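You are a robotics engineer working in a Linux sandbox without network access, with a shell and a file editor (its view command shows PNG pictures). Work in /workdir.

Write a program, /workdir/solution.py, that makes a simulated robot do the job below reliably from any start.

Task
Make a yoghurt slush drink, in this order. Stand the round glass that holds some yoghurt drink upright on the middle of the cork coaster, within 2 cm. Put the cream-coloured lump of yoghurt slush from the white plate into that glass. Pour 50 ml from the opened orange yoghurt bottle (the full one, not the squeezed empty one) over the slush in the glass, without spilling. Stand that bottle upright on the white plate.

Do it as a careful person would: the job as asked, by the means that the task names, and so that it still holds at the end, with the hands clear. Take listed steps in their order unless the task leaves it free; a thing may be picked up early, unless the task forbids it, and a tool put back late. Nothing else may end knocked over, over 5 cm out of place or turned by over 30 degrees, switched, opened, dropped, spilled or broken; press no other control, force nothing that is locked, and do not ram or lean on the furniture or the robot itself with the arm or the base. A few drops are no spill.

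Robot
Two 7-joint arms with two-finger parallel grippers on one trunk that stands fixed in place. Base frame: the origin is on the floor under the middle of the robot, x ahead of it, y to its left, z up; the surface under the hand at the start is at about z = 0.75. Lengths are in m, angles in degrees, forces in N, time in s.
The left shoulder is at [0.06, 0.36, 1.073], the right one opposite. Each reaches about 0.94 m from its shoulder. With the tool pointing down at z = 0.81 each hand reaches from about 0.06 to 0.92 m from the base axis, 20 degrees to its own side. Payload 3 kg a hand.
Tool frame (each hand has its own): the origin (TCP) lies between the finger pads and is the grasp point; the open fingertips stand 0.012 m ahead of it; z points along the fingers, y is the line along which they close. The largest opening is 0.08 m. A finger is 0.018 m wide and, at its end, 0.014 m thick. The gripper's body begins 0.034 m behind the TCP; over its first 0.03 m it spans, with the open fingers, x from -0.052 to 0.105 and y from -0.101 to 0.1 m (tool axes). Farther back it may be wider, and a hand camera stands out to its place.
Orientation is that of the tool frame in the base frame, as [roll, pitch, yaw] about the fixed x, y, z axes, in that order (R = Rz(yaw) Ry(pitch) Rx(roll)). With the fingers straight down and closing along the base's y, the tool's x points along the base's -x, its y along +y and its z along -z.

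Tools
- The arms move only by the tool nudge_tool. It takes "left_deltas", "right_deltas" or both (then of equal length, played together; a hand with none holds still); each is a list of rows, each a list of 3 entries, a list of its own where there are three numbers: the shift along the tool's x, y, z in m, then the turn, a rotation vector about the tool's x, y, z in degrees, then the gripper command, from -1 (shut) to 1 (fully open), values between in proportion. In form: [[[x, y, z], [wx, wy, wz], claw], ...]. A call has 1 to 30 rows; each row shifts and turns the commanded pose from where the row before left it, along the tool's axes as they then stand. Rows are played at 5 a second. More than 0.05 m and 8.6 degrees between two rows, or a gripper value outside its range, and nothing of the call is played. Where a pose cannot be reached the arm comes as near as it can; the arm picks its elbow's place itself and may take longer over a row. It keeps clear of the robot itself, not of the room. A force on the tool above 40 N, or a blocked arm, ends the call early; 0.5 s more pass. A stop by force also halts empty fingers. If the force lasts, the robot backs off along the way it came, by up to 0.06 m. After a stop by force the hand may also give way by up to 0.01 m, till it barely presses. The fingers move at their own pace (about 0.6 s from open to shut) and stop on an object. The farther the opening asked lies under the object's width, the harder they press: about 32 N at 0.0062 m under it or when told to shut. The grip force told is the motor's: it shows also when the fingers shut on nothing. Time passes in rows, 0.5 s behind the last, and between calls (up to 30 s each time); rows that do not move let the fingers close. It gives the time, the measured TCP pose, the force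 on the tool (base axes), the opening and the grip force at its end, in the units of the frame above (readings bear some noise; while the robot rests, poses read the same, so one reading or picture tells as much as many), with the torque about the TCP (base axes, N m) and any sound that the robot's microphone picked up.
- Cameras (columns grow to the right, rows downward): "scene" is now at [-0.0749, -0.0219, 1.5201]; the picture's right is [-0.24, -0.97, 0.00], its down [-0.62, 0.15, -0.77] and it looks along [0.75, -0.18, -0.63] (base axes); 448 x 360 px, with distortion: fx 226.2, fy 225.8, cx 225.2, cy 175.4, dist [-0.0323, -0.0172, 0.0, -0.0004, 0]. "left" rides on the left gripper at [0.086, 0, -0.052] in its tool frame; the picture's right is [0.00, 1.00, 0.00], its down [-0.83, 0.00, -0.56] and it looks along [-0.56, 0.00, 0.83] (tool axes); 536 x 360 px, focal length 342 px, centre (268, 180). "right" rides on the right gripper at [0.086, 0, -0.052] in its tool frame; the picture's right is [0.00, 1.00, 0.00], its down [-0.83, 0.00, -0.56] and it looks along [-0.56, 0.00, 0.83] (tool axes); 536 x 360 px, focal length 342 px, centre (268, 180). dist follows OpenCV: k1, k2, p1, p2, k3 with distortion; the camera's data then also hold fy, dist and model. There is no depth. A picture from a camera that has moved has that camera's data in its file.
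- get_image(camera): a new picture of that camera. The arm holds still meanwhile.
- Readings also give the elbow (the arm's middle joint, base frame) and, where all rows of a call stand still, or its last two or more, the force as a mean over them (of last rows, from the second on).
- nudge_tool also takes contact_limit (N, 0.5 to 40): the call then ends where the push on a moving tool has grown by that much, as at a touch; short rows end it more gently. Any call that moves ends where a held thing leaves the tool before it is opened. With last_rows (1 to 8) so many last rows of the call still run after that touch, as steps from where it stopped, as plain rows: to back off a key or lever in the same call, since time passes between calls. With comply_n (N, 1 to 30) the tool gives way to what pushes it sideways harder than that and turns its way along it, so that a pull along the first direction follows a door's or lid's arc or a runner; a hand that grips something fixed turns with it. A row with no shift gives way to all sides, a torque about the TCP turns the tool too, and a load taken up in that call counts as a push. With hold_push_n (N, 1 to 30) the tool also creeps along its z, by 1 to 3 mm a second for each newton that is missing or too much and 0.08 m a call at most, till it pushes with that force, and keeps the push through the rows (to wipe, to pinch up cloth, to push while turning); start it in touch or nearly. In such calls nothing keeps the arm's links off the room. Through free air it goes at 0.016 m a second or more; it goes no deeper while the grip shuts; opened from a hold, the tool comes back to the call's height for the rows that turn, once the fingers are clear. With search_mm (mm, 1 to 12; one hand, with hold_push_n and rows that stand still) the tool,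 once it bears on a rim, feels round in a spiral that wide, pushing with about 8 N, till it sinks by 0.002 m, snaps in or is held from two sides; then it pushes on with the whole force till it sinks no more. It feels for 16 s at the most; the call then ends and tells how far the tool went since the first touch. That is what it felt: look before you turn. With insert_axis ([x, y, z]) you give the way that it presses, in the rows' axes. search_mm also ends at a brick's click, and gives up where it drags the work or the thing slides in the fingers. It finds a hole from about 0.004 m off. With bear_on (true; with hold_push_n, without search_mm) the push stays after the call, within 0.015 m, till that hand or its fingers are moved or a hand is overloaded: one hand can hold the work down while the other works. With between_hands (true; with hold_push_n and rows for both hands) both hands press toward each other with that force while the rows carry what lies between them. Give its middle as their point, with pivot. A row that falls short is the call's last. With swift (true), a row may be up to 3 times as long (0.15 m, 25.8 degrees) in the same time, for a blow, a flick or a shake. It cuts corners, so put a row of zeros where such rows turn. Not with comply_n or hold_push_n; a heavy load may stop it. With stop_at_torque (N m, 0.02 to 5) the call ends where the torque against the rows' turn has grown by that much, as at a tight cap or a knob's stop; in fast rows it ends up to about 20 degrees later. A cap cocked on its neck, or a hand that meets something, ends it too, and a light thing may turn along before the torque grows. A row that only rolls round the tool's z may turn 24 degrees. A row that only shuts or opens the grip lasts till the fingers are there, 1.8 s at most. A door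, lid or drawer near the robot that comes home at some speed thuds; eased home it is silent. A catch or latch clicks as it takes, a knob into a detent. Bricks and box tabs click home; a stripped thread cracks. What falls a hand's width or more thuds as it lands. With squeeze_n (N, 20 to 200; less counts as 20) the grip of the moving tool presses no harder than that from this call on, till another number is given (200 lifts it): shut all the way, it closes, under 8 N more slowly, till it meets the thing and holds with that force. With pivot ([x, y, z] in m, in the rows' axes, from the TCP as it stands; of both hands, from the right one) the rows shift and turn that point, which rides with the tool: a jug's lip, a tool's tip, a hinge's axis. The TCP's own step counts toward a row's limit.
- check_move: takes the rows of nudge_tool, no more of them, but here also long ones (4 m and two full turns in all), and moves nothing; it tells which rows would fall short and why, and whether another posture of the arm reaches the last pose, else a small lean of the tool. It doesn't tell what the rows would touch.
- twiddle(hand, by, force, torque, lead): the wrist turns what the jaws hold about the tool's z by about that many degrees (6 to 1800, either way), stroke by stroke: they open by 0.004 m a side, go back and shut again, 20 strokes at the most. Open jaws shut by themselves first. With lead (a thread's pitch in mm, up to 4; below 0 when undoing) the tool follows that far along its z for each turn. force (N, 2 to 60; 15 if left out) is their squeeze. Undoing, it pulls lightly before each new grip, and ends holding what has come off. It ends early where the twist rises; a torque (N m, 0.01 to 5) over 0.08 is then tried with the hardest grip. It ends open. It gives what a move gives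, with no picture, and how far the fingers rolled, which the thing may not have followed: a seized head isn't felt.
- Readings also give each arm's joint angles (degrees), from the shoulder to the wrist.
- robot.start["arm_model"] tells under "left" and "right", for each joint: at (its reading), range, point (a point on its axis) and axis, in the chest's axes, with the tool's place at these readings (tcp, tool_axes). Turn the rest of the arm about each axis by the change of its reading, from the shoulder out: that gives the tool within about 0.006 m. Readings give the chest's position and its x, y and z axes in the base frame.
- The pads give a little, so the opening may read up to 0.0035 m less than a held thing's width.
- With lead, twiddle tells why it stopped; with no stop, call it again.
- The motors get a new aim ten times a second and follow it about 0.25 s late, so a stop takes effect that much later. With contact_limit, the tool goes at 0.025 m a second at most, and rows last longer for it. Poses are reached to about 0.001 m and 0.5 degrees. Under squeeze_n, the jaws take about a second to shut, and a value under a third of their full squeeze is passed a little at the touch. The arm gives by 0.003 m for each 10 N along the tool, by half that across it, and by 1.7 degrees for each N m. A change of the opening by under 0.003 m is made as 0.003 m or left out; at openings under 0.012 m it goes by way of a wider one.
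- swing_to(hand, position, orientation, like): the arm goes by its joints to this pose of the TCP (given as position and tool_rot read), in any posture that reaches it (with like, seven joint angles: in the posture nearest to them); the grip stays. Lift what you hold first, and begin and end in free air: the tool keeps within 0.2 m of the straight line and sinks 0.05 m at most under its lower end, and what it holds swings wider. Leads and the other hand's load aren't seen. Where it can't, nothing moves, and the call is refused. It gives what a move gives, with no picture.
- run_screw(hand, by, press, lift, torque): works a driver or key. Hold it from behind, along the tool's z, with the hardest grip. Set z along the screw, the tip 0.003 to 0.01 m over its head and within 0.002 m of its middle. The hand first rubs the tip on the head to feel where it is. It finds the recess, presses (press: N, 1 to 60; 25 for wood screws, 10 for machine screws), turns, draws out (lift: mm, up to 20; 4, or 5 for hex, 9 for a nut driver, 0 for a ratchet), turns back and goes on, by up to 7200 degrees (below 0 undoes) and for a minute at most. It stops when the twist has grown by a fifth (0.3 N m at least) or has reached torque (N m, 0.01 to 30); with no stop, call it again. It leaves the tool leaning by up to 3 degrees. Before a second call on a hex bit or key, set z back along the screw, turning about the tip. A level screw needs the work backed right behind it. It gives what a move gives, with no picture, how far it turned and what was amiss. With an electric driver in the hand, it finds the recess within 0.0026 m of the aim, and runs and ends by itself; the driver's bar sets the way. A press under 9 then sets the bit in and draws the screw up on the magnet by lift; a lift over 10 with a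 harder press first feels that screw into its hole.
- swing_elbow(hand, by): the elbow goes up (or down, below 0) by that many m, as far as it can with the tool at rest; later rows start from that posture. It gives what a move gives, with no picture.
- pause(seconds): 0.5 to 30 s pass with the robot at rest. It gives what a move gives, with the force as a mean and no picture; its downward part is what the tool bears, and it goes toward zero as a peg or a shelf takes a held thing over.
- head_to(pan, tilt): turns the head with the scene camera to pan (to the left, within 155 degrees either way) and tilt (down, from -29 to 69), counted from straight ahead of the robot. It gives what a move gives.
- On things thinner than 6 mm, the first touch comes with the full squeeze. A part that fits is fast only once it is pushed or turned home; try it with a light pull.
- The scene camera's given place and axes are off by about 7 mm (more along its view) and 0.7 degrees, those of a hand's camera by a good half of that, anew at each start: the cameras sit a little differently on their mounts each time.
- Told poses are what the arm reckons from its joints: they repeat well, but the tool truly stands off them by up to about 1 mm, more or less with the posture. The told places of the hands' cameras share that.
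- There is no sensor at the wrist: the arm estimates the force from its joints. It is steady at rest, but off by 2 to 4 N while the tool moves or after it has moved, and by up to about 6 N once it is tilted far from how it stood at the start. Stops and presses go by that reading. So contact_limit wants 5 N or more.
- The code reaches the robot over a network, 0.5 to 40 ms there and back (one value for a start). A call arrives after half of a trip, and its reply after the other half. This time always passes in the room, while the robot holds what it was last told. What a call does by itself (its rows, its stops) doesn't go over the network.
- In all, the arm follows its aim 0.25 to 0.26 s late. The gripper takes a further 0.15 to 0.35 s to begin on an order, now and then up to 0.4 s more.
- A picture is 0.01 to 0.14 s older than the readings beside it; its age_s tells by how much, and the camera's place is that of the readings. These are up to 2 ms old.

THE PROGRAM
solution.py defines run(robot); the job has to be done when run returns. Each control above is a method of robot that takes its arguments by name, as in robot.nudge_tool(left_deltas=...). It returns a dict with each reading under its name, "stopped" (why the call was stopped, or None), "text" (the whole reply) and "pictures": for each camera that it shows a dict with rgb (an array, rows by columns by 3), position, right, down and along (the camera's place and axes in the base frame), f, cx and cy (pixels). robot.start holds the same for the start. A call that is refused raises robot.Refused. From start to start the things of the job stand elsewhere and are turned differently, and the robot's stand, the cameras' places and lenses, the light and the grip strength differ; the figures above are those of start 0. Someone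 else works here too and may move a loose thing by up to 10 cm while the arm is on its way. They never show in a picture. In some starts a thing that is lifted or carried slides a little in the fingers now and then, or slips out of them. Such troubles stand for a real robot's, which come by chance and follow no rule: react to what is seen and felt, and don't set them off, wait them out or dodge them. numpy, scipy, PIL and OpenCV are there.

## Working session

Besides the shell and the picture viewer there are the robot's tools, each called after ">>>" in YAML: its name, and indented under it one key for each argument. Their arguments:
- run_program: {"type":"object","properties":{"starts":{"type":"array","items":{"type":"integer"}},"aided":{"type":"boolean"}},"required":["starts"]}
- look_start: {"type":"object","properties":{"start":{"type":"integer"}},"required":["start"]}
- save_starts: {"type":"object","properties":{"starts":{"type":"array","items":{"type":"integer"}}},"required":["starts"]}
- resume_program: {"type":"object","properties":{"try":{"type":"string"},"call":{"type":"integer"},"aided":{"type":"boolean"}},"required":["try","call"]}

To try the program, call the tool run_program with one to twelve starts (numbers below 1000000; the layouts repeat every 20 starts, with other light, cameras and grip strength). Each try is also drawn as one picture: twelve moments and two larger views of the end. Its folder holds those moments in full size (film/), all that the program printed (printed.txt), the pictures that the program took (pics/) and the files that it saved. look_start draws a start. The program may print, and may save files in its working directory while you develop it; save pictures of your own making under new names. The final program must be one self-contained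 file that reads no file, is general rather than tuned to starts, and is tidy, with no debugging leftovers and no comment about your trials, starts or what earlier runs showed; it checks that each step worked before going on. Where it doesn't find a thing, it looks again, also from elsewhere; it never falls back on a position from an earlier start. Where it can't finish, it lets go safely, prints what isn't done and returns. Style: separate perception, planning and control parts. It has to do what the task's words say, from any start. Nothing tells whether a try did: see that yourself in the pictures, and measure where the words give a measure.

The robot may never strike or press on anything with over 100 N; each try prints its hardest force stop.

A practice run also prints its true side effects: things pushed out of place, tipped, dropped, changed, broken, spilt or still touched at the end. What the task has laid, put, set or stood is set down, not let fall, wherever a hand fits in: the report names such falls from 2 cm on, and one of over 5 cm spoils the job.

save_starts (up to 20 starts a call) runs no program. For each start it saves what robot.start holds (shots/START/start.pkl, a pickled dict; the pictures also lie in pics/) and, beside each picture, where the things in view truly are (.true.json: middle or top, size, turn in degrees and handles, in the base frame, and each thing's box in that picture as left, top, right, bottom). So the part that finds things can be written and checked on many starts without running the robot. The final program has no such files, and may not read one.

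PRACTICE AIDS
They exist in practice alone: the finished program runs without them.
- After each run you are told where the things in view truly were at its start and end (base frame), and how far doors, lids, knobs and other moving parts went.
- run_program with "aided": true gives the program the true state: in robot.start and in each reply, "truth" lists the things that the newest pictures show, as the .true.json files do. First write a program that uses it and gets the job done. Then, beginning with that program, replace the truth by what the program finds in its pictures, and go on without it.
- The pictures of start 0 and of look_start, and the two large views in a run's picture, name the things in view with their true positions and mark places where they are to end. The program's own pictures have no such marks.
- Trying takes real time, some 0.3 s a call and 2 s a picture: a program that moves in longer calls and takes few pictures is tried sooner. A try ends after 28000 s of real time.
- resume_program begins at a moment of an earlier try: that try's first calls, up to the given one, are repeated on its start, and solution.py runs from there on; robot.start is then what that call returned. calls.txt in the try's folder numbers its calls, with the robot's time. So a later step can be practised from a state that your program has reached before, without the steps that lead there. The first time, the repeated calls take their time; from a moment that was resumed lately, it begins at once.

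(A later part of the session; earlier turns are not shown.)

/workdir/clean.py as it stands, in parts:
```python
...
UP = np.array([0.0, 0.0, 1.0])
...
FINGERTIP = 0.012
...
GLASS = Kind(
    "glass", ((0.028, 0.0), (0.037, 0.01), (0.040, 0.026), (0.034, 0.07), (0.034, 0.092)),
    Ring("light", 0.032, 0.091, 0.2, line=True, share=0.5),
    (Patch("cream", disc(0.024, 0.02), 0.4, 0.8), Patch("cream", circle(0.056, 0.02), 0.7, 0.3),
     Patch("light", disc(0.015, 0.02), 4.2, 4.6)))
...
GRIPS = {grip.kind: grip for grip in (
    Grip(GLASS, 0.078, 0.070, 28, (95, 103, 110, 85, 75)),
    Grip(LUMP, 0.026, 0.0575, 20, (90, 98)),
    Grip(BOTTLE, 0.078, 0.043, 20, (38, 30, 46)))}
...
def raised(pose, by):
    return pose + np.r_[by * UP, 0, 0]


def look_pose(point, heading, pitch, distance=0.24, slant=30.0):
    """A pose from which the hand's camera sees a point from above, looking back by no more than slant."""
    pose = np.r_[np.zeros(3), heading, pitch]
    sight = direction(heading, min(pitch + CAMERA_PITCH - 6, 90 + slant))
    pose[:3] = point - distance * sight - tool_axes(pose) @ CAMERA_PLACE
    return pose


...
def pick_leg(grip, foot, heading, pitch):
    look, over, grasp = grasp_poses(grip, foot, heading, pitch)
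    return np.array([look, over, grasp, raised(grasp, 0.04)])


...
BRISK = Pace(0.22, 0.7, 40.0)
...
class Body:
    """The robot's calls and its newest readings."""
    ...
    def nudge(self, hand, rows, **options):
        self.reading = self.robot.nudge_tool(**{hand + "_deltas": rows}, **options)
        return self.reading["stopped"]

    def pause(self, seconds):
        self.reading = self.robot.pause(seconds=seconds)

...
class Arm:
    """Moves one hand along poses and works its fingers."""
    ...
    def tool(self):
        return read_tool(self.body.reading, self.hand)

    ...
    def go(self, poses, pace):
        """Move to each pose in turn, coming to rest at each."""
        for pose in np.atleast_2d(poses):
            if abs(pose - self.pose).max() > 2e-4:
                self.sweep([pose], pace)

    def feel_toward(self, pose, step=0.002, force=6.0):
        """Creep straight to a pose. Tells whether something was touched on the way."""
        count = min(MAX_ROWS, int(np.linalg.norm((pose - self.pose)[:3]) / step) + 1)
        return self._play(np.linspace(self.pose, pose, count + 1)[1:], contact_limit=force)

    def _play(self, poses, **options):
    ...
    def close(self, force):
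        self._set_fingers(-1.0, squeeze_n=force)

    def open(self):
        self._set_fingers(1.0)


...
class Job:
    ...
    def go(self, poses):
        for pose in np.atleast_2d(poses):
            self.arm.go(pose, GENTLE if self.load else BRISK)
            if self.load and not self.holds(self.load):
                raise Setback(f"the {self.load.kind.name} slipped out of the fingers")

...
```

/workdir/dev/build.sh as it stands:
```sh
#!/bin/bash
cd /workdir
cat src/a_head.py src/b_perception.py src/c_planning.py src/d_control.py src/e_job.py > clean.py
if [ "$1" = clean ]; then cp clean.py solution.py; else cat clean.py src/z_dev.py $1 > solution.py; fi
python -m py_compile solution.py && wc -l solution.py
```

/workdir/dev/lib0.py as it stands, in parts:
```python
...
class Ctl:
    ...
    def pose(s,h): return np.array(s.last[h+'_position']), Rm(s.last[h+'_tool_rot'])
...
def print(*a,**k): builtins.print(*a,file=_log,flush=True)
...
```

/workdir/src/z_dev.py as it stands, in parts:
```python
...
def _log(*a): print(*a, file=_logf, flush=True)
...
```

```bash
cd /workdir && cat dev/x_d1.py; cat dev/lt.py; python dev/lt.py runs/020_start26 | tail -14; python dev/lt.py runs/020_start29 | tail -13; sed -n 72,90p runs/020_start26/calls.txt
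```

```text
def tell(robot, body, tag, hand='right', save=False):
    t0=_time.time()
    r = robot.get_image(camera=hand)
    t = {x['name']: x for x in r['truth']}
    _log(tag, r.get('time_s', body.reading['time_s']), body.reading[hand+'_grip_width'], *[(t[k]['centre'], t[k]['yaw'], t[k]['tilt']) for k in ('round glass', 'lump of yoghurt slush') if k in t], f'{_time.time()-t0:.1f}', [v for k, v in body.reading.items() if 'sound' in k or 'heard' in k])
    if save: cv2.imwrite(f'v_{tag}.png', r['pictures'][hand]['rgb'][..., ::-1])

def run(robot):
    body = Body(robot); arm = Arm(body, 'right'); arm.claw = -1.0
    tell(robot, body, 'start', save=True)
    arm.claw = 1.0
    body.nudge('right', [[[0,0,0],[0,0,0],1.0]])
    for i in range(10):
        tell(robot, body, f'a{i}', save=True); _time.sleep(0.08)
    arm.go(raised(arm.pose,0.08),BRISK)
    body.pause(2)
    for i in range(24):
        tell(robot, body, f'b{i:02d}', save=True); _time.sleep(0.04)
from dl import *
for run in sys.argv[1:]:
    print(run); last=None
    for f in sorted(glob.glob(run+'/p[0-9][0-9].pkl'))[21:]:
        d=L(f); t=d['truth']; g=t.get('round glass'); l=t.get('lump of yoghurt slush')
        row=(g['centre'],g['yaw'],g['tilt'],l['centre'],l['yaw'],l['tilt'],l['foot_top_z'],l['size'])
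        if row!=last: print(' ',f[-7:-4],d['read']['time_s'],d['load'],*row)
        last=row
  p24 111.1 lump of slush [0.369, 0.169, 0.802] -41.0 0 [0.374, 0.169, 0.959] -55.0 5 [0.936, 0.983] [0.059, 0.058, 0.042]
  p25 112.7 lump of slush [0.369, 0.169, 0.802] -41.0 0 [0.369, 0.17, 0.91] -55.0 5 [0.886, 0.934] [0.059, 0.058, 0.042]
  p26 124.8 None [0.369, 0.168, 0.802] -43.0 0 [0.375, 0.163, 0.784] -3.0 7 [0.759, 0.809] [0.059, 0.058, 0.042]
  p27 135.9 None [0.37, 0.167, 0.802] -43.0 0 [0.378, 0.167, 0.782] -41.0 5 [0.758, 0.807] [0.059, 0.058, 0.042]
  p28 149.0 None [0.371, 0.166, 0.802] -42.0 0 [0.374, 0.171, 0.783] -87.0 2 [0.762, 0.805] [0.059, 0.058, 0.042]
  p29 150.6 None [0.371, 0.166, 0.802] -42.0 0 [0.372, 0.167, 0.783] -106.0 2 [0.76, 0.805] [0.059, 0.058, 0.042]
  p30 164.6 opened bottle [0.373, 0.165, 0.802] -42.0 0 [0.375, 0.164, 0.782] -119.0 4 [0.759, 0.805] [0.059, 0.058, 0.042]
  p31 168.5 opened bottle [0.373, 0.165, 0.802] -42.0 0 [0.379, 0.168, 0.782] -127.0 3 [0.759, 0.805] [0.059, 0.058, 0.042]
  p32 168.5 opened bottle [0.373, 0.165, 0.802] -42.0 0 [0.377, 0.169, 0.783] -126.0 5 [0.759, 0.806] [0.059, 0.058, 0.042]
  p33 186.1 opened bottle [0.373, 0.164, 0.802] -41.0 0 [0.375, 0.166, 0.792] -59.0 6 [0.768, 0.816] [0.059, 0.058, 0.042]
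  p34 192.1 opened bottle [0.373, 0.164, 0.802] -41.0 0 [0.376, 0.166, 0.793] -34.0 5 [0.769, 0.817] [0.059, 0.058, 0.042]
  p35 193.5 opened bottle [0.373, 0.164, 0.802] -41.0 0 [0.377, 0.163, 0.792] -30.0 6 [0.768, 0.817] [0.059, 0.058, 0.042]
  p36 204.3 None [0.373, 0.164, 0.802] -41.0 0 [0.374, 0.164, 0.793] 8.0 3 [0.77, 0.816] [0.059, 0.058, 0.042]
  p37 204.3 None [0.373, 0.164, 0.802] -41.0 0 [0.377, 0.164, 0.794] 8.0 2 [0.772, 0.816] [0.059, 0.058, 0.042]
runs/020_start29
  p22 92.5 None [0.473, 0.097, 0.802] -60.0 0 [0.44, -0.13, 0.777] -90.0 0 [0.756, 0.798] [0.059, 0.058, 0.042]
  p26 110.2 lump of slush [0.473, 0.097, 0.802] -60.0 0 [0.473, 0.097, 0.957] -75.0 1 [0.936, 0.979] [0.059, 0.058, 0.042]
  p27 111.8 lump of slush [0.473, 0.097, 0.802] -60.0 0 [0.472, 0.099, 0.907] -75.0 0 [0.887, 0.928] [0.059, 0.058, 0.042]
  p28 123.8 None [0.471, 0.099, 0.802] -56.0 0 [0.469, 0.099, 0.782] -85.0 3 [0.759, 0.804] [0.059, 0.058, 0.042]
  p35 178.3 opened bottle [0.471, 0.099, 0.802] -56.0 0 [0.467, 0.104, 0.792] -75.0 3 [0.77, 0.815] [0.059, 0.058, 0.042]
72 112.7 s get_image
73 118.5 s nudge_tool
74 120.0 s nudge_tool
75 121.0 s pause
76 122.2 s nudge_tool
77 123.5 s nudge_tool
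78 123.7 s check_move
79 124.8 s nudge_tool
80 124.8 s get_image
81 125.0 s check_move
82 130.9 s nudge_tool
83 131.0 s check_move
84 135.9 s nudge_tool
85 135.9 s get_image
86 141.2 s check_move
87 145.1 s nudge_tool
88 149.0 s nudge_tool
89 149.1 s get_image
90 150.6 s nudge_tool
```

```bash
cd /workdir && cat > dev/x_e1.py <<'EOF'

def state(robot, hand='right'):
    r = robot.get_image(camera=hand)
    t = {x['name']: x for x in r['truth']}
    return t.get('round glass'), t.get('lump of yoghurt slush'), r

def watch(robot, body, tag, n=7):
    ss = []
    for i in range(n):
        ss.append(state(robot)); _time.sleep(0.04)
    cv2.imwrite(f'v_{tag}.png', ss[-1][2]['pictures']['right']['rgb'][..., ::-1])
    if any(s[1] is None or s[0] is None for s in ss): print(tag, 'unseen'); return
    cs = np.array([s[1]['centre'] for s in ss]); gs = np.array([s[0]['centre'] for s in ss])
    print(tag, 't', body.reading['time_s'], 'glass', gs[-1], ss[-1][0]['yaw'], 'motion', (np.ptp(cs, axis=0) * 1e3).round(), 'at', ((cs.mean(0) - gs[-1]) * 1e3).round(), 'yaw', ss[0][1]['yaw'], ss[-1][1]['yaw'], 'tilt', [s[1]['tilt'] for s in ss])

def run(robot):
    body = Body(robot); arm = Arm(body, 'right')
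    watch(robot, body, 'before')
    g, l, _ = state(robot)
    foot = np.array(g['centre']) - 0.046 * UP
    look, over, grasp, _ = pick_leg(GRIPS[GLASS], foot, arm.pose[3], 95)
    arm.go([look, over, grasp], BRISK)
    watch(robot, body, 'open')
    arm.close(28)
    watch(robot, body, 'shut')
    for i in range(2):
        body.pause(4.0)
        watch(robot, body, f'held{i}')
    arm.open()
    watch(robot, body, 'let')
    body.pause(4.0)
    watch(robot, body, 'after')
EOF
dev/build.sh dev/x_e1.py
```

```text
1437 solution.py
```

>>> resume_program:
  try: "020_start26"
  call: 80
  aided: true

```text
start 26: the program ran to its end; ended at 150 s after 60 calls; force stops 0; side effects: none; picture: runs/024_start26/film.png
truly, at the start (base frame, m): round glass middle [0.802, -0.109, 0.796], turned -90.0 degrees; coaster middle [0.368, 0.17, 0.753], turned -121.0 degrees; lump of yoghurt slush middle [0.44, -0.18, 0.777], turned -90.0 degrees; opened yoghurt bottle middle [0.779, 0.166, 0.799], turned 56.0 degrees; side plate middle [0.44, -0.18, 0.76], turned -90.0 degrees; mug middle [0.52, 0.295, 0.797], turned 110.0 degrees; syrup pump middle [0.868, 0.245, 0.959], slid to -0.0 (shut 0.0, open 0.013); blue ice cream ball middle [0.563, -0.37, 0.779], turned -10.0 degrees; green ice cream ball middle [0.581, -0.338, 0.779], turned -50.0 degrees; lid middle [0.685, 0.5, 0.981], turned -78.0 degrees; green ice cream ball middle [0.618, -0.338, 0.779], turned -90.0 degrees; green ice cream ball middle [0.618, -0.402, 0.779], turned -170.0 degrees; blue ice cream ball middle [0.637, -0.371, 0.779], turned -130.0 degrees; small bowl middle [0.6, -0.37, 0.773], turned -90.0 degrees; green ice cream ball middle [0.578, -0.383, 0.767], turned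 150.0 degrees; blue ice cream ball middle [0.58, -0.358, 0.767], turned 110.0 degrees
truly, at the end (base frame, m): round glass middle [0.37, 0.167, 0.802], turned -43.0 degrees; coaster middle [0.368, 0.17, 0.753], turned -121.0 degrees; opened yoghurt bottle middle [0.779, 0.166, 0.799], turned 56.0 degrees; side plate middle [0.44, -0.18, 0.76], turned -90.0 degrees; mug middle [0.52, 0.295, 0.797], turned 110.0 degrees; tall glass middle [0.54, 0.4, 0.825], turned -90.0 degrees; crumpled foil lid middle [0.701, 0.132, 0.753], turned -38.0 degrees; paper straw middle [0.522, 0.481, 0.858], turned -84.0 degrees; paper straw middle [0.535, 0.485, 0.858], turned -50.0 degrees; paper straw middle [0.542, 0.491, 0.858], turned -37.0 degrees; paper straw middle [0.495, 0.53, 0.858], turned 145.0 degrees; paper straw middle [0.502, 0.536, 0.858], turned 134.0 degrees; pint glass middle [0.519, 0.511, 0.825], turned -90.0 degrees; paper straw middle [0.547, 0.499, 0.858], turned -26.0 degrees; paper straw middle [0.55, 0.507, 0.858], turned -14.0 degrees; paper straw middle [0.542, 0.532, 0.858], turned 48.0 degrees
truly, parts that move: syrup pump slides from 0 (shut) to 13 (open) mm: -0 at the start, -0 to -0 on the way, -0 at the end
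before t 124.8 glass [0.369 0.168 0.802] -43.0 motion [5. 7. 3.] at [  5.   1. -20.] yaw -4.0 -8.0 tilt [6, 3, 3, 1, 2, 3, 1]
open t 128.8 glass [0.37  0.168 0.802] -43.0 motion [4. 6. 1.] at [ -1.   3. -20.] yaw 15.0 13.0 tilt [4, 1, 1, 1, 2, 3, 4]
shut t 131.9 glass [0.369 0.167 0.802] -43.0 motion [7. 7. 2.] at [  4.   2. -20.] yaw 30.0 36.0 tilt [6, 6, 2, 5, 7, 6, 3]
held0 t 136.9 glass [0.369 0.167 0.802] -43.0 motion [6. 5. 1.] at [  2.   3. -19.] yaw 24.0 32.0 tilt [1, 3, 7, 7, 4, 6, 8]
held1 t 141.9 glass [0.369 0.167 0.802] -43.0 motion [5. 5. 1.] at [  4.   0. -20.] yaw 50.0 52.0 tilt [3, 2, 4, 3, 1, 2, 4]
let t 145.0 glass [0.37  0.167 0.802] -43.0 motion [6. 8. 1.] at [  3.   1. -20.] yaw 18.0 0.0 tilt [4, 2, 5, 3, 2, 2, 0]
after t 150.0 glass [0.37  0.167 0.802] -43.0 motion [7. 6. 1.] at [  3.   1. -20.] yaw 10.0 6.0 tilt [5, 4, 4, 4, 2, 3, 3]
```

```bash
cd /workdir && python - <<'EOF'
import cv2,glob,numpy as np
fs=[f'runs/024_start26/v_{t}.png' for t in ('before','open','held0','after')]
ims=[cv2.imread(f) for f in fs]
cv2.imwrite('pics/a.png',np.vstack([np.hstack(ims[:2]),np.hstack(ims[2:])]))
EOF
```

```text
(no output)
```

View /workdir/pics/a.png

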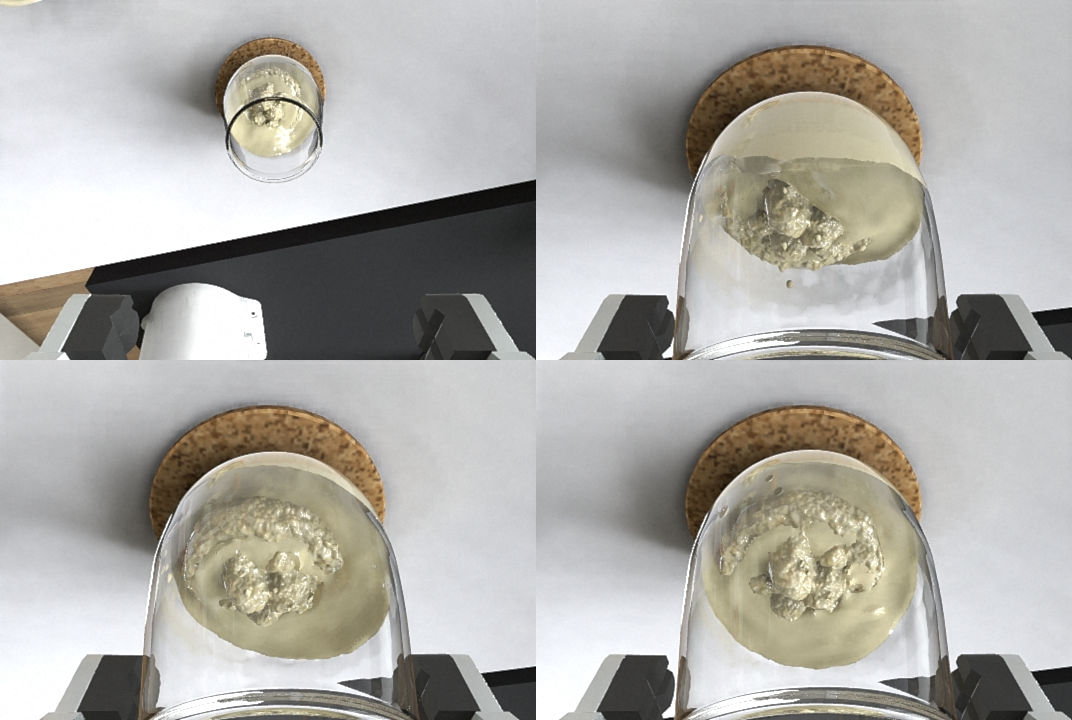

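```bash
cd /workdir && head -12 runs/021_start26/log.txt; sed -n 70,78p runs/020_start33/calls.txt; cat > dev/x_e2.py <<'EOF'

def state(robot, hand='right'):
    r = robot.get_image(camera=hand)
    t = {x['name']: x for x in r['truth']}
    return t.get('round glass'), t.get('lump of yoghurt slush'), r

def run(robot):
    body = Body(robot); arm = Arm(body, 'right'); arm.claw = -1.0
    g0, l0, r = state(robot)
    p, a = arm.tool()
    _log('tool', p, a)
    body.nudge('right', [[[0,0,0],[0,0,0],1.0]])
    for i in range(16):
        g, l, r = state(robot)
        _log(i, r.get('time_s'), r.get('right_grip_width'), ((np.array(g['centre']) - g0['centre']) @ a * 1e3).round(), g['tilt'], l and (((np.array(l['centre']) - g0['centre']) @ a * 1e3).round(), l['tilt'], l['yaw']))
        cv2.imwrite(f'v_{i:02d}.png', r['pictures']['right']['rgb'][..., ::-1])
        _time.sleep(0.02)
EOF
dev/build.sh dev/x_e2.py
```

```text
start 118.5 0.0562 ([0.369, 0.169, 0.802], -41.0, 0) ([0.369, 0.17, 0.86], -55.0, 4) 0.6 []
    t119.7 r n1 [0.3701, 0.1706, 0.8636] w 0.0799 F [-0.5, -0.3, 1.4] q [33, 31, 28, 112, -21, 41, -92] 
a0 119.7 0.0799 ([0.369, 0.169, 0.802], -43.0, 0) ([0.372, 0.166, 0.783], -27.0, 6) 1.4 []
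a1 119.7 0.0799 ([0.369, 0.169, 0.802], -43.0, 0) ([0.366, 0.167, 0.783], -27.0, 7) 3.1 []
a2 119.7 0.0799 ([0.369, 0.169, 0.802], -43.0, 0) ([0.364, 0.166, 0.783], -27.0, 3) 2.2 []
a3 119.7 0.0799 ([0.369, 0.169, 0.802], -43.0, 0) ([0.367, 0.165, 0.782], -27.0, 6) 2.5 []
a4 119.7 0.0799 ([0.369, 0.169, 0.802], -43.0, 0) ([0.363, 0.167, 0.781], -26.0, 1) 2.3 []
a5 119.7 0.0799 ([0.369, 0.169, 0.802], -43.0, 0) ([0.363, 0.166, 0.784], -24.0, 8) 2.9 []
a6 119.7 0.0799 ([0.369, 0.169, 0.802], -43.0, 0) ([0.367, 0.166, 0.783], -22.0, 9) 2.2 []
a7 119.7 0.0799 ([0.369, 0.169, 0.802], -43.0, 0) ([0.365, 0.167, 0.782], -19.0, 3) 2.8 []
a8 119.7 0.0799 ([0.369, 0.169, 0.802], -43.0, 0) ([0.367, 0.163, 0.783], -15.0, 9) 2.3 []
a9 119.7 0.0799 ([0.369, 0.169, 0.802], -43.0, 0) ([0.372, 0.165, 0.782], -12.0, 5) 2.3 []
70 108.5 s nudge_tool
71 108.5 s get_image
72 114.3 s nudge_tool
73 115.9 s nudge_tool
74 116.9 s pause
75 118.1 s nudge_tool
76 119.4 s nudge_tool
77 119.5 s check_move
78 120.7 s nudge_tool
1422 solution.py
```

```bash
cd /workdir && python dev/lt.py runs/020_start33 | tail -10 | cut -c1-110; python dev/lt.py runs/010_start13 | tail -12 | cut -c1-110; cat > dev/x_e3.py <<'EOF'

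def state(robot, hand='right'):
    r = robot.get_image(camera=hand)
    t = {x['name']: x for x in r['truth']}
    return t.get('round glass'), t.get('lump of yoghurt slush'), r

def run(robot):
    body = Body(robot)
    for i in range(20):
        body.pause(15.0)
        g, l, r = state(robot); _time.sleep(0.1)
        g2, l2, r = state(robot)
        _log(body.reading['time_s'], _time.strftime('%H:%M:%S'), g['centre'], l['centre'], l2['centre'], l['yaw'], l2['yaw'], l['tilt'], l2['tilt'])
        if l == l2:
            print('calm after', 15 * (i + 1)); return
    print('never calm')
EOF
dev/build.sh dev/x_e3.py
```

```text
  p25 108.5 lump of slush [0.558, 0.022, 0.802] -75.0 0 [0.559, 0.021, 0.91] -74.0 4 [0.887, 0.933] [0.059, 0.
  p26 120.7 None [0.56, 0.03, 0.802] -74.0 0 [0.555, 0.027, 0.783] -147.0 4 [0.759, 0.806] [0.059, 0.058, 0.04
  p27 129.8 None [0.562, 0.029, 0.802] -75.0 0 [0.563, 0.023, 0.782] -136.0 5 [0.758, 0.807] [0.059, 0.058, 0.
  p28 139.6 None [0.562, 0.029, 0.802] -75.0 0 [0.566, 0.025, 0.781] -98.0 1 [0.76, 0.802] [0.059, 0.058, 0.04
  p29 141.2 None [0.562, 0.028, 0.802] -75.0 0 [0.562, 0.021, 0.781] -85.0 2 [0.76, 0.803] [0.059, 0.058, 0.04
  p30 159.7 opened bottle [0.563, 0.027, 0.802] -76.0 0 [0.56, 0.025, 0.782] -102.0 3 [0.76, 0.805] [0.059, 0.
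  p31 163.4 opened bottle [0.563, 0.027, 0.802] -76.0 0 [0.559, 0.023, 0.784] -135.0 2 [0.762, 0.806] [0.059, 
  p32 163.4 opened bottle [0.564, 0.027, 0.802] -76.0 0 [0.558, 0.026, 0.782] -143.0 3 [0.759, 0.805] [0.059, 
  p33 181.1 opened bottle [0.564, 0.026, 0.802] -76.0 0 [0.562, 0.024, 0.794] -124.0 4 [0.771, 0.817] [0.059, 
  p34 187.1 opened bottle [0.564, 0.026, 0.802] -76.0 0 [0.56, 0.02, 0.793] -131.0 3 [0.77, 0.816] [0.059, 0.0
  p38 202.7 opened bottle [0.561, 0.025, 0.802] -67.0 0 [0.56, 0.027, 0.783] 162.0 7 [0.759, 0.808] [0.059, 0.
  p39 206.6 opened bottle [0.561, 0.025, 0.802] -67.0 0 [0.568, 0.024, 0.783] 155.0 7 [0.757, 0.808] [0.059, 0
  p40 208.2 opened bottle [0.561, 0.025, 0.802] -67.0 0 [0.566, 0.027, 0.782] 149.0 4 [0.759, 0.806] [0.059, 0
  p41 220.9 opened bottle [0.561, 0.024, 0.802] -67.0 0 [0.562, 0.023, 0.79] -143.0 5 [0.766, 0.814] [0.059, 0
  p42 237.0 opened bottle [0.562, 0.024, 0.802] -67.0 0 [0.566, 0.025, 0.793] -31.0 7 [0.768, 0.818] [0.059, 0
  p43 242.5 opened bottle [0.562, 0.024, 0.802] -67.0 0 [0.563, 0.023, 0.793] -9.0 7 [0.768, 0.818] [0.059, 0.
  p44 243.9 opened bottle [0.562, 0.024, 0.802] -67.0 0 [0.564, 0.026, 0.793] -4.0 5 [0.769, 0.817] [0.059, 0.
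  p45 253.4 None [0.562, 0.024, 0.802] -67.0 0 [0.564, 0.024, 0.794] 30.0 4 [0.771, 0.817] [0.059, 0.058, 0.04
  p46 255.0 None [0.562, 0.024, 0.802] -67.0 0 [0.564, 0.027, 0.793] 37.0 4 [0.77, 0.816] [0.059, 0.058, 0.042
  p47 256.6 None [0.562, 0.024, 0.802] -67.0 0 [0.563, 0.026, 0.792] 42.0 5 [0.769, 0.816] [0.059, 0.058, 0.04
  p48 258.9 None [0.562, 0.024, 0.802] -67.0 0 [0.566, 0.024, 0.794] 49.0 6 [0.77, 0.819] [0.059, 0.058, 0.042
  p49 260.8 None [0.562, 0.024, 0.802] -67.0 0 [0.563, 0.026, 0.794] 56.0 4 [0.77, 0.817] [0.059, 0.058, 0.042
1421 solution.py
```

>>> resume_program:
  try: "020_start26"
  call: 80
  aided: true

```text
start 26: the program ran to its end; ended at 439 s after 60 calls; force stops 0; side effects: none; picture: runs/025_start26/film.png
truly, at the start (base frame, m): round glass middle [0.802, -0.109, 0.796], turned -90.0 degrees; coaster middle [0.368, 0.17, 0.753], turned -121.0 degrees; lump of yoghurt slush middle [0.44, -0.18, 0.777], turned -90.0 degrees; opened yoghurt bottle middle [0.779, 0.166, 0.799], turned 56.0 degrees; side plate middle [0.44, -0.18, 0.76], turned -90.0 degrees; mug middle [0.52, 0.295, 0.797], turned 110.0 degrees; syrup pump middle [0.868, 0.245, 0.959], slid to -0.0 (shut 0.0, open 0.013); blue ice cream ball middle [0.563, -0.37, 0.779], turned -10.0 degrees; green ice cream ball middle [0.581, -0.338, 0.779], turned -50.0 degrees; lid middle [0.685, 0.5, 0.981], turned -78.0 degrees; green ice cream ball middle [0.618, -0.338, 0.779], turned -90.0 degrees; green ice cream ball middle [0.618, -0.402, 0.779], turned -170.0 degrees; blue ice cream ball middle [0.637, -0.371, 0.779], turned -130.0 degrees; small bowl middle [0.6, -0.37, 0.773], turned -90.0 degrees; green ice cream ball middle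 [0.578, -0.383, 0.767], turned 150.0 degrees; blue ice cream ball middle [0.58, -0.358, 0.767], turned 110.0 degrees
truly, at the end (base frame, m): round glass middle [0.394, 0.139, 0.802], turned -30.0 degrees; coaster middle [0.369, 0.168, 0.753], turned -120.0 degrees; lump of yoghurt slush middle [0.399, 0.137, 0.781], turned -52.0 degrees; opened yoghurt bottle middle [0.779, 0.166, 0.799], turned 56.0 degrees; side plate middle [0.44, -0.18, 0.76], turned -90.0 degrees; mug middle [0.52, 0.295, 0.797], turned 110.0 degrees; tall glass middle [0.54, 0.4, 0.825], turned -90.0 degrees; paper straw middle [0.495, 0.53, 0.858], turned 145.0 degrees; paper straw middle [0.502, 0.536, 0.858], turned 134.0 degrees; paper straw middle [0.522, 0.481, 0.858], turned -84.0 degrees; paper straw middle [0.535, 0.485, 0.858], turned -50.0 degrees; paper straw middle [0.542, 0.491, 0.858], turned -37.0 degrees; paper straw middle [0.542, 0.532, 0.858], turned 48.0 degrees; paper straw middle [0.548, 0.521, 0.858], turned 15.0 degrees; paper straw middle [0.55, 0.507, 0.858], turned -14.0 degrees; paper straw middle [0.547, 0.499, 0.858], turned -26.0 degrees
truly, parts that move: syrup pump slides from 0 (shut) to 13 (open) mm: -0 at the start, -0 to -0 on the way, -0 at the end
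never calm
```

```bash
cd /workdir && cat > dev/x_d3.py <<'EOF'

def state(robot, hand='right'):
    r = robot.get_image(camera=hand)
    t = {x['name']: x for x in r['truth']}
    return t.get('round glass'), t.get('lump of yoghurt slush')

def run(robot):
    rng = np.random.default_rng()
    body = Body(robot); arm = Arm(body, 'right'); arm.claw = -1.0
    g, l = state(robot)
    off = (np.array(l['centre']) - g['centre']) * [1, 1, 0]
    d = np.r_[rng.uniform(-0.001, 0.001, 2), 0]
    arm._play(np.array([arm.pose + np.r_[d - off, 0, 0]] * 3))
    g, l = state(robot)
    a = arm.tool()[1]
    arm.open()
    body.pause(5.0)
    ss = []
    for i in range(3):
        ss.append(state(robot)); _time.sleep(0.06)
    cs = np.array([s[1]['centre'] for s in ss])
    print('RESULT d', (d @ a * 1e3).round(1)[:2], 'off', ((np.array(l['centre']) - g['centre']) @ a * 1e3).round()[:2], 'tilt', l['tilt'], 'kick', ((np.array(ss[0][0]['centre']) - g['centre']) @ a * 1e3).round()[:2], ss[0][0]['yaw'] - g['yaw'],
          'spin', ss[0][1]['yaw'] - l['yaw'], 'motion', (np.ptp(cs, axis=0) * 1e3).round(), 'at', ((cs[0] - ss[0][0]['centre']) @ a * 1e3).round())
EOF
dev/build.sh dev/x_d3.py
```

```text
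1428 solution.py
```

>>> resume_program:
  try: "020_start29"
  call: 77
  aided: true

```text
start 29: the program ran to its end; ended at 127 s after 9 calls; force stops 0; side effects: none; picture: runs/026_start29/film.png
truly, at the start (base frame, m): round glass middle [0.802, -0.059, 0.796], turned -90.0 degrees; coaster middle [0.473, 0.099, 0.753], turned -56.0 degrees; lump of yoghurt slush middle [0.44, -0.13, 0.777], turned -90.0 degrees; opened yoghurt bottle middle [0.661, 0.357, 0.799], turned 57.0 degrees; side plate middle [0.44, -0.13, 0.76], turned -90.0 degrees; green ice cream ball middle [0.581, -0.288, 0.779], turned -50.0 degrees; blue ice cream ball middle [0.563, -0.32, 0.779], turned -10.0 degrees; syrup pump middle [0.868, 0.295, 0.959], slid to -0.0 (shut 0.0, open 0.013); green ice cream ball middle [0.618, -0.288, 0.779], turned -90.0 degrees; blue ice cream ball middle [0.58, -0.308, 0.767], turned 110.0 degrees; small bowl middle [0.6, -0.32, 0.773], turned -90.0 degrees; green ice cream ball middle [0.578, -0.333, 0.767], turned 150.0 degrees; green ice cream ball middle [0.6, -0.295, 0.767], turned 70.0 degrees; green ice cream ball middle [0.618, -0.352, 0.779], turned -170.0 degrees; blue ice cream ball middle [0.637, -0.321, 0.779], turned -130.0 degrees; green ice cream ball middle [0.6, -0.32, 0.767], turned -90.0 degrees
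truly, at the end (base frame, m): round glass middle [0.478, 0.099, 0.802], turned -60.0 degrees; coaster middle [0.473, 0.099, 0.753], turned -56.0 degrees; lump of yoghurt slush middle [0.481, 0.098, 0.781], turned -137.0 degrees; opened yoghurt bottle middle [0.661, 0.357, 0.799], turned 57.0 degrees; side plate middle [0.44, -0.13, 0.76], turned -90.0 degrees; mug middle [0.52, 0.345, 0.797], turned 110.0 degrees; crumpled foil lid middle [0.701, 0.182, 0.753], turned -38.0 degrees; foil lid of the white yoghurt bottle middle [0.829, 0.06, 0.846]; white yoghurt bottle middle [0.826, 0.059, 0.799], turned 110.0 degrees; tall glass middle [0.54, 0.45, 0.825], turned -90.0 degrees; paper straw middle [0.495, 0.58, 0.858], turned 145.0 degrees; paper straw middle [0.542, 0.582, 0.858], turned 48.0 degrees; paper straw middle [0.548, 0.571, 0.858], turned 15.0 degrees; paper straw middle [0.55, 0.557, 0.858], turned -14.0 degrees; lid middle [0.685, 0.55, 0.981], turned -78.0 degrees; foil lid of the dark blue yoghurt bottle middle [0.859, 0.002, 0.846]
truly, parts that move: syrup pump slides from 0 (shut) to 13 (open) mm: -0 at the start, -0 to -0 on the way, -0 at the end
RESULT d [-0.  -0.7] off [-1. -2.] tilt 0 kick [-1. -5.] 0.0 spin -64.0 motion [4. 4. 2.] at [-1. -5. 19.]
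```

>>> resume_program:
  try: "020_start29"
  call: 77
  aided: true

```text
start 29: the program ran to its end; ended at 127 s after 9 calls; force stops 0; side effects: none; picture: runs/027_start29/film.png
truly, at the start (base frame, m): round glass middle [0.802, -0.059, 0.796], turned -90.0 degrees; coaster middle [0.473, 0.099, 0.753], turned -56.0 degrees; lump of yoghurt slush middle [0.44, -0.13, 0.777], turned -90.0 degrees; opened yoghurt bottle middle [0.661, 0.357, 0.799], turned 57.0 degrees; side plate middle [0.44, -0.13, 0.76], turned -90.0 degrees; green ice cream ball middle [0.581, -0.288, 0.779], turned -50.0 degrees; blue ice cream ball middle [0.563, -0.32, 0.779], turned -10.0 degrees; syrup pump middle [0.868, 0.295, 0.959], slid to -0.0 (shut 0.0, open 0.013); green ice cream ball middle [0.618, -0.288, 0.779], turned -90.0 degrees; blue ice cream ball middle [0.58, -0.308, 0.767], turned 110.0 degrees; small bowl middle [0.6, -0.32, 0.773], turned -90.0 degrees; green ice cream ball middle [0.578, -0.333, 0.767], turned 150.0 degrees; green ice cream ball middle [0.6, -0.295, 0.767], turned 70.0 degrees; green ice cream ball middle [0.618, -0.352, 0.779], turned -170.0 degrees; blue ice cream ball middle [0.637, -0.321, 0.779], turned -130.0 degrees; green ice cream ball middle [0.6, -0.32, 0.767], turned -90.0 degrees
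truly, at the end (base frame, m): round glass middle [0.471, 0.101, 0.802], turned -59.0 degrees; coaster middle [0.473, 0.099, 0.753], turned -56.0 degrees; lump of yoghurt slush middle [0.476, 0.104, 0.779], turned 124.0 degrees; opened yoghurt bottle middle [0.661, 0.357, 0.799], turned 57.0 degrees; side plate middle [0.44, -0.13, 0.76], turned -90.0 degrees; mug middle [0.52, 0.345, 0.797], turned 110.0 degrees; foil lid of the white yoghurt bottle middle [0.829, 0.06, 0.846]; white yoghurt bottle middle [0.826, 0.059, 0.799], turned 110.0 degrees; tall glass middle [0.54, 0.45, 0.825], turned -90.0 degrees; paper straw middle [0.495, 0.58, 0.858], turned 145.0 degrees; paper straw middle [0.502, 0.586, 0.858], turned 134.0 degrees; paper straw middle [0.523, 0.531, 0.858], turned -84.0 degrees; paper straw middle [0.535, 0.535, 0.858], turned -50.0 degrees; paper straw middle [0.542, 0.582, 0.858], turned 48.0 degrees; paper straw middle [0.543, 0.541, 0.858], turned -37.0 degrees; paper straw middle [0.547, 0.548, 0.858], turned -26.0 degrees
truly, parts that move: syrup pump slides from 0 (shut) to 13 (open) mm: -0 at the start, -0 to -0 on the way, -0 at the end
RESULT d [ 0.2 -0.7] off [-1. -2.] tilt 0 kick [-4.  1.] 1.0 spin 199.0 motion [0. 0. 0.] at [-2. -5. 23.]
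```

>>> resume_program:
  try: "020_start29"
  call: 77
  aided: true

```text
start 29: the program ran to its end; ended at 127 s after 9 calls; force stops 0; side effects: none; picture: runs/028_start29/film.png
truly, at the start (base frame, m): round glass middle [0.802, -0.059, 0.796], turned -90.0 degrees; coaster middle [0.473, 0.099, 0.753], turned -56.0 degrees; lump of yoghurt slush middle [0.44, -0.13, 0.777], turned -90.0 degrees; opened yoghurt bottle middle [0.661, 0.357, 0.799], turned 57.0 degrees; side plate middle [0.44, -0.13, 0.76], turned -90.0 degrees; green ice cream ball middle [0.581, -0.288, 0.779], turned -50.0 degrees; blue ice cream ball middle [0.563, -0.32, 0.779], turned -10.0 degrees; syrup pump middle [0.868, 0.295, 0.959], slid to -0.0 (shut 0.0, open 0.013); green ice cream ball middle [0.618, -0.288, 0.779], turned -90.0 degrees; blue ice cream ball middle [0.58, -0.308, 0.767], turned 110.0 degrees; small bowl middle [0.6, -0.32, 0.773], turned -90.0 degrees; green ice cream ball middle [0.578, -0.333, 0.767], turned 150.0 degrees; green ice cream ball middle [0.6, -0.295, 0.767], turned 70.0 degrees; green ice cream ball middle [0.618, -0.352, 0.779], turned -170.0 degrees; blue ice cream ball middle [0.637, -0.321, 0.779], turned -130.0 degrees; green ice cream ball middle [0.6, -0.32, 0.767], turned -90.0 degrees
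truly, at the end (base frame, m): round glass middle [0.473, 0.096, 0.802], turned -60.0 degrees; coaster middle [0.473, 0.099, 0.753], turned -56.0 degrees; opened yoghurt bottle middle [0.661, 0.357, 0.799], turned 57.0 degrees; side plate middle [0.44, -0.13, 0.76], turned -90.0 degrees; mug middle [0.52, 0.345, 0.797], turned 110.0 degrees; foil lid of the white yoghurt bottle middle [0.829, 0.06, 0.846]; white yoghurt bottle middle [0.826, 0.059, 0.799], turned 110.0 degrees; tall glass middle [0.54, 0.45, 0.825], turned -90.0 degrees; paper straw middle [0.495, 0.58, 0.858], turned 145.0 degrees; paper straw middle [0.502, 0.586, 0.858], turned 134.0 degrees; paper straw middle [0.523, 0.531, 0.858], turned -84.0 degrees; paper straw middle [0.535, 0.535, 0.858], turned -50.0 degrees; paper straw middle [0.542, 0.582, 0.858], turned 48.0 degrees; paper straw middle [0.543, 0.541, 0.858], turned -37.0 degrees; paper straw middle [0.547, 0.548, 0.858], turned -26.0 degrees; paper straw middle [0.548, 0.571, 0.858], turned 15.0 degrees
truly, parts that move: syrup pump slides from 0 (shut) to 13 (open) mm: -0 at the start, -0 to -0 on the way, -0 at the end
RESULT d [0.5 0.9] off [-0. -0.] tilt 0 kick [1. 0.] 0.0 spin -29.0 motion [3. 5. 2.] at [-1.  3. 18.]
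```

>>> resume_program:
  try: "020_start29"
  call: 77
  aided: true

```text
start 29: the program ran to its end; ended at 127 s after 9 calls; force stops 0; side effects: none; picture: runs/029_start29/film.png
truly, at the start (base frame, m): round glass middle [0.802, -0.059, 0.796], turned -90.0 degrees; coaster middle [0.473, 0.099, 0.753], turned -56.0 degrees; lump of yoghurt slush middle [0.44, -0.13, 0.777], turned -90.0 degrees; opened yoghurt bottle middle [0.661, 0.357, 0.799], turned 57.0 degrees; side plate middle [0.44, -0.13, 0.76], turned -90.0 degrees; green ice cream ball middle [0.581, -0.288, 0.779], turned -50.0 degrees; blue ice cream ball middle [0.563, -0.32, 0.779], turned -10.0 degrees; syrup pump middle [0.868, 0.295, 0.959], slid to -0.0 (shut 0.0, open 0.013); green ice cream ball middle [0.618, -0.288, 0.779], turned -90.0 degrees; blue ice cream ball middle [0.58, -0.308, 0.767], turned 110.0 degrees; small bowl middle [0.6, -0.32, 0.773], turned -90.0 degrees; green ice cream ball middle [0.578, -0.333, 0.767], turned 150.0 degrees; green ice cream ball middle [0.6, -0.295, 0.767], turned 70.0 degrees; green ice cream ball middle [0.618, -0.352, 0.779], turned -170.0 degrees; blue ice cream ball middle [0.637, -0.321, 0.779], turned -130.0 degrees; green ice cream ball middle [0.6, -0.32, 0.767], turned -90.0 degrees
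truly, at the end (base frame, m): round glass middle [0.472, 0.099, 0.802], turned -59.0 degrees; coaster middle [0.473, 0.099, 0.753], turned -56.0 degrees; opened yoghurt bottle middle [0.661, 0.357, 0.799], turned 57.0 degrees; side plate middle [0.44, -0.13, 0.76], turned -90.0 degrees; mug middle [0.52, 0.345, 0.797], turned 110.0 degrees; foil lid of the white yoghurt bottle middle [0.829, 0.06, 0.846]; white yoghurt bottle middle [0.826, 0.059, 0.799], turned 110.0 degrees; tall glass middle [0.54, 0.45, 0.825], turned -90.0 degrees; paper straw middle [0.495, 0.58, 0.858], turned 145.0 degrees; paper straw middle [0.502, 0.586, 0.858], turned 134.0 degrees; paper straw middle [0.523, 0.531, 0.858], turned -84.0 degrees; paper straw middle [0.535, 0.535, 0.858], turned -50.0 degrees; paper straw middle [0.542, 0.582, 0.858], turned 48.0 degrees; paper straw middle [0.543, 0.541, 0.858], turned -37.0 degrees; paper straw middle [0.547, 0.548, 0.858], turned -26.0 degrees; paper straw middle [0.548, 0.571, 0.858], turned 15.0 degrees
truly, parts that move: syrup pump slides from 0 (shut) to 13 (open) mm: -0 at the start, -0 to -0 on the way, -0 at the end
RESULT d [-0.1  0.6] off [-1. -1.] tilt 0 kick [-2.  0.] 1.0 spin -3.0 motion [3. 4. 1.] at [ 4. -4. 19.]
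```

```bash
cd /workdir; cat runs/025_start26/log.txt | cut -c1-100 | sed -n '1,3p;20p'; ls runs/020_start26 | tr '\n' ' '; tail -22 runs/020_start26/calls.txt; tail -22 runs/020_start26/log.txt | cut -c1-150
```

```text
140.3 00:00:27 [0.37, 0.167, 0.802] [0.376, 0.168, 0.782] [0.374, 0.167, 0.781] -3.0 -1.0 4 2
156.0 00:04:44 [0.371, 0.167, 0.802] [0.376, 0.165, 0.783] [0.368, 0.164, 0.782] -8.0 -15.0 1 4
171.7 00:09:27 [0.373, 0.165, 0.802] [0.379, 0.166, 0.782] [0.374, 0.167, 0.783] 50.0 48.0 1 3
438.3 01:41:17 [0.394, 0.139, 0.802] [0.399, 0.141, 0.782] [0.399, 0.138, 0.781] -51.0 -52.0 1 2
calls.txt film film.png log.txt p01.pkl p02.pkl p03.pkl p04.pkl p05.pkl p06.pkl p07.pkl p08.pkl p09.pkl p10.pkl p11.pkl p12.pkl p13.pkl p14.pkl p15.pkl p16.pkl p17.pkl p18.pkl p19.pkl p20.pkl p21.pkl p22.pkl p23.pkl p24.pkl p25.pkl p26.pkl p27.pkl p28.pkl p29.pkl p30.pkl p31.pkl p32.pkl p33.pkl p34.pkl p35.pkl p36.pkl p37.pkl pics printed.txt solution.py start.pkl world.pkl 101 168.5 s get_image
102 169.5 s get_image
103 171.3 s nudge_tool
104 176.4 s nudge_tool
105 179.4 s pause
106 183.6 s nudge_tool
107 186.1 s pause
108 186.1 s get_image
109 186.8 s check_move
110 192.1 s nudge_tool
111 192.1 s get_image
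112 193.5 s nudge_tool
113 193.5 s get_image
114 198.9 s nudge_tool
115 200.4 s nudge_tool
116 201.4 s pause
117 202.8 s nudge_tool
118 204.3 s nudge_tool
119 204.3 s get_image
120 204.4 s get_image
121 204.5 s check_move
122 210.4 s nudge_tool
    t166.5 l n6 [0.4188, 0.0848, 0.9041] w 0.0428 F [-2.2, -1.9, -0.8] q [43, 28, 0, 107, -13, 95, -11] 
MEASURE p31 seen True depth 6.7 poured 0.0 slide 1.0 mouth [ 0.327 -0.106  2.033] 1.0s
  p32 spot glass 0.012 (1.0, array([0.373, 0.165, 0.756]), array([-0.3,  0. ]))
    t171.3 l n6 [0.3971, 0.121, 0.9009] w 0.0428 F [-1.6, -1.9, -1.9] q [40, 11, 0, 130, -12, 72, -13] 
    t176.4 l n23 [0.3953, 0.1243, 0.8733] w 0.0425 F [0.3, -1.0, -0.7] q [40, -1, 0, 160, 34, 9, -53] 
    t183.6 l n18 [0.4192, 0.0826, 0.9051] w 0.0425 F [-2.3, -1.8, 0.5] q [41, 28, 3, 107, -14, 96, -11] 
MEASURE p33 seen True depth 46.7 poured 51.6 slide 1.0 mouth [-0.207 -0.607  1.352] 0.6s
  plans left n=7 0.0s 0.25
PLAN left (0.25, [[210.0, 38.0]], 'z', array([0.905, 0.899, 0.899])) 23:02:17
    t192.1 l n24 [0.4389, -0.1797, 0.8997] w 0.0421 F [0.1, -0.3, 0.6] q [40, 41, 3, 89, 49, 76, 49] 
  p34 spot plate 0.015 (1.0, array([ 0.439, -0.18 ,  0.75 ]), array([-0.5,  0.4]))
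    t193.5 l n4 [0.4393, -0.1801, 0.8744] w 0.0421 F [1.5, -3.4, 3.5] q [40, 44, 3, 88, 49, 75, 48] 
  p35 spot plate 0.012 (1.0, array([ 0.44, -0.18,  0.75]), array([-0.2,  0.3]))
    t198.9 l n27 [0.4398, -0.1797, 0.8343] w 0.0421 F [0.1, -1.8, 2.9] q [41, 48, 2, 86, 50, 74, 46] stopped in row 24 (left hand): the force on the t
    t200.4 l n3 [0.439, -0.1797, 0.8342] w 0.0799 F [0.9, -2.1, 2.8] q [41, 48, 2, 86, 50, 74, 46] 
    t202.8 l n4 [0.4602, -0.1675, 0.8853] w 0.0799 F [-0.3, -1.3, 0.1] q [39, 44, 2, 86, 48, 78, 48] 
    t204.3 l n5 [0.5334, -0.1251, 0.9728] w 0.0799 F [1.0, -2.8, 1.4] q [33, 44, 0, 73, 45, 92, 53] 
  p36 spot opened bottle 0.015 (1.0, array([ 0.438, -0.18 ,  0.756]), array([-0.3,  0.1]))
  p37 spot plate 0.015 (1.0, array([ 0.439, -0.18 ,  0.75 ]), array([-1. ,  0.3]))
  plans left n=24 0.0s 0.21
PLAN left (0.21, [[225.0, 90.0]], 'z', array([0.973, 1.2  , 1.2  ])) 23:04:15
    t210.4 l n27 [0.36, 0.5589, 1.2016] w 0.0799 F [-1.8, -2.2, -1.0] q [6, -42, -28, 133, -19, 86, 30] 
```

```bash
cd /workdir && cat > dev/x_e4.py <<'EOF'
DEPTH, HOLD = 0.040, 3.0
def state(robot, hand):
    r = robot.get_image(camera=hand)
    t = {x['name']: x for x in r['truth']}
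    return t.get('round glass'), t.get('lump of yoghurt slush'), r

def watch(robot, body, tag, hand, n=4):
    ss = []
    for i in range(n):
        ss.append(state(robot, hand)); _time.sleep(0.04)
        cv2.imwrite(f'v_{tag}{i}.png', ss[-1][2]['pictures'][hand]['rgb'][..., ::-1])
    if any(s[1] is None or s[0] is None for s in ss): print(tag, 'unseen'); return
    cs = np.array([s[1]['centre'] for s in ss]); gs = np.array([s[0]['centre'] for s in ss])
    print(tag, 't', body.reading['time_s'], _time.strftime('%H:%M:%S'), 'glass', gs[-1], 'motion', (np.ptp(cs, axis=0) * 1e3).round(), 'at', ((cs.mean(0) - gs[-1]) * 1e3).round(), 'yaw', ss[0][1]['yaw'], ss[-1][1]['yaw'], 'tilt', [s[1]['tilt'] for s in ss])

def run(robot):
    body = Body(robot); arm = Arm(body, 'left')
    foot = np.array([0.373, 0.164, 0.756]); rim = foot + GLASS.height * UP
    h = arm.pose[3]
    look = look_pose(rim, h, 90, 0.19)
    arm.claw = -1.0
    arm.go(look, BRISK)
    watch(robot, body, 'before', 'left')
    g, l, _ = state(robot, 'left')
    rim = np.array(g['centre']) + 0.046 * UP
    tip = np.r_[rim + FINGERTIP * UP, h, 90]
    arm.go(raised(tip, 0.01), BRISK)
    print('touch', arm.feel_toward(raised(tip, -DEPTH), 0.004), arm.pose, arm.opening, body.reading['left_ft_force'])
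    watch(robot, body, 'in', 'left')
    body.pause(HOLD)
    watch(robot, body, 'held', 'left')
    arm.feel_toward(raised(tip, -DEPTH + 0.01), 0.001)
    arm.go([raised(tip, 0.01), look], BRISK)
    watch(robot, body, 'out', 'left')
    body.pause(3.0)
    watch(robot, body, 'after', 'left')
EOF
dev/build.sh dev/x_e4.py
```

```text
1441 solution.py
```

>>> resume_program:
  try: "020_start26"
  call: 122
  aided: true

```text
start 26: the program ran to its end; ended at 233 s after 29 calls; force stops 0; side effects: none; picture: runs/030_start26/film.png
truly, at the start (base frame, m): round glass middle [0.802, -0.109, 0.796], turned -90.0 degrees; coaster middle [0.368, 0.17, 0.753], turned -121.0 degrees; lump of yoghurt slush middle [0.44, -0.18, 0.777], turned -90.0 degrees; opened yoghurt bottle middle [0.779, 0.166, 0.799], turned 56.0 degrees; side plate middle [0.44, -0.18, 0.76], turned -90.0 degrees; mug middle [0.52, 0.295, 0.797], turned 110.0 degrees; syrup pump middle [0.868, 0.245, 0.959], slid to -0.0 (shut 0.0, open 0.013); blue ice cream ball middle [0.563, -0.37, 0.779], turned -10.0 degrees; green ice cream ball middle [0.581, -0.338, 0.779], turned -50.0 degrees; lid middle [0.685, 0.5, 0.981], turned -78.0 degrees; green ice cream ball middle [0.618, -0.338, 0.779], turned -90.0 degrees; green ice cream ball middle [0.618, -0.402, 0.779], turned -170.0 degrees; blue ice cream ball middle [0.637, -0.371, 0.779], turned -130.0 degrees; small bowl middle [0.6, -0.37, 0.773], turned -90.0 degrees; green ice cream ball middle [0.578, -0.383, 0.767], turned 150.0 degrees; blue ice cream ball middle [0.58, -0.358, 0.767], turned 110.0 degrees
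truly, at the end (base frame, m): round glass middle [0.373, 0.164, 0.802], turned -41.0 degrees; coaster middle [0.368, 0.17, 0.753], turned -121.0 degrees; lump of yoghurt slush middle [0.375, 0.17, 0.793], turned 56.0 degrees; opened yoghurt bottle middle [0.438, -0.18, 0.805], turned -119.0 degrees; side plate middle [0.44, -0.18, 0.76], turned -90.0 degrees; mug middle [0.52, 0.295, 0.797], turned 110.0 degrees; tall glass middle [0.54, 0.4, 0.825], turned -90.0 degrees; crumpled foil lid middle [0.701, 0.132, 0.753], turned -38.0 degrees; pint glass middle [0.519, 0.511, 0.825], turned -90.0 degrees
truly, parts that move: syrup pump slides from 0 (shut) to 13 (open) mm: -0 at the start, -0 to -0 on the way, -0 at the end; cold key of the frother slides from 0 (shut) to 2 (open) mm: -0 at the start, -0 to -0 on the way, -0 at the end; kitchen scale tare button slides from 0 (shut) to 2 (open) mm: -0 at the start, -0 to -0 on the way, -0 at the end
before t 214.3 02:35:52 glass [0.373 0.164 0.802] motion [3. 3. 2.] at [ 4.  2. -9.] yaw 47.0 48.0 tilt [8, 8, 7, 4]
touch False [   0.373    0.164    0.82  -135.1     90.   ] 0.0 [-0.7, -1.1, 2.4]
in t 219.4 02:36:56 glass [0.373 0.164 0.802] motion [1. 2. 1.] at [  3.   3. -12.] yaw 62.0 62.0 tilt [6, 5, 10, 11]
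held t 223.2 02:37:20 glass [0.373 0.164 0.802] motion [0. 0. 0.] at [  2.   8. -11.] yaw 57.0 57.0 tilt [11, 11, 11, 11]
out t 228.9 02:37:31 glass [0.373 0.164 0.802] motion [0. 0. 0.] at [ 2.  6. -9.] yaw 56.0 56.0 tilt [3, 3, 3, 3]
after t 232.8 02:37:38 glass [0.373 0.164 0.802] motion [0. 0. 0.] at [ 2.  6. -9.] yaw 56.0 56.0 tilt [3, 3, 3, 3]
```

```bash
cd /workdir && python - <<'EOF'
import cv2,glob,numpy as np
fs=[f'runs/030_start26/v_{t}.png' for t in ('before0','before2','held0','after0')]
ims=[cv2.imread(f) for f in fs]
cv2.imwrite('pics/a.png',np.vstack([np.hstack(ims[:2]),np.hstack(ims[2:])]))
EOF
```

```text
(no output)
```

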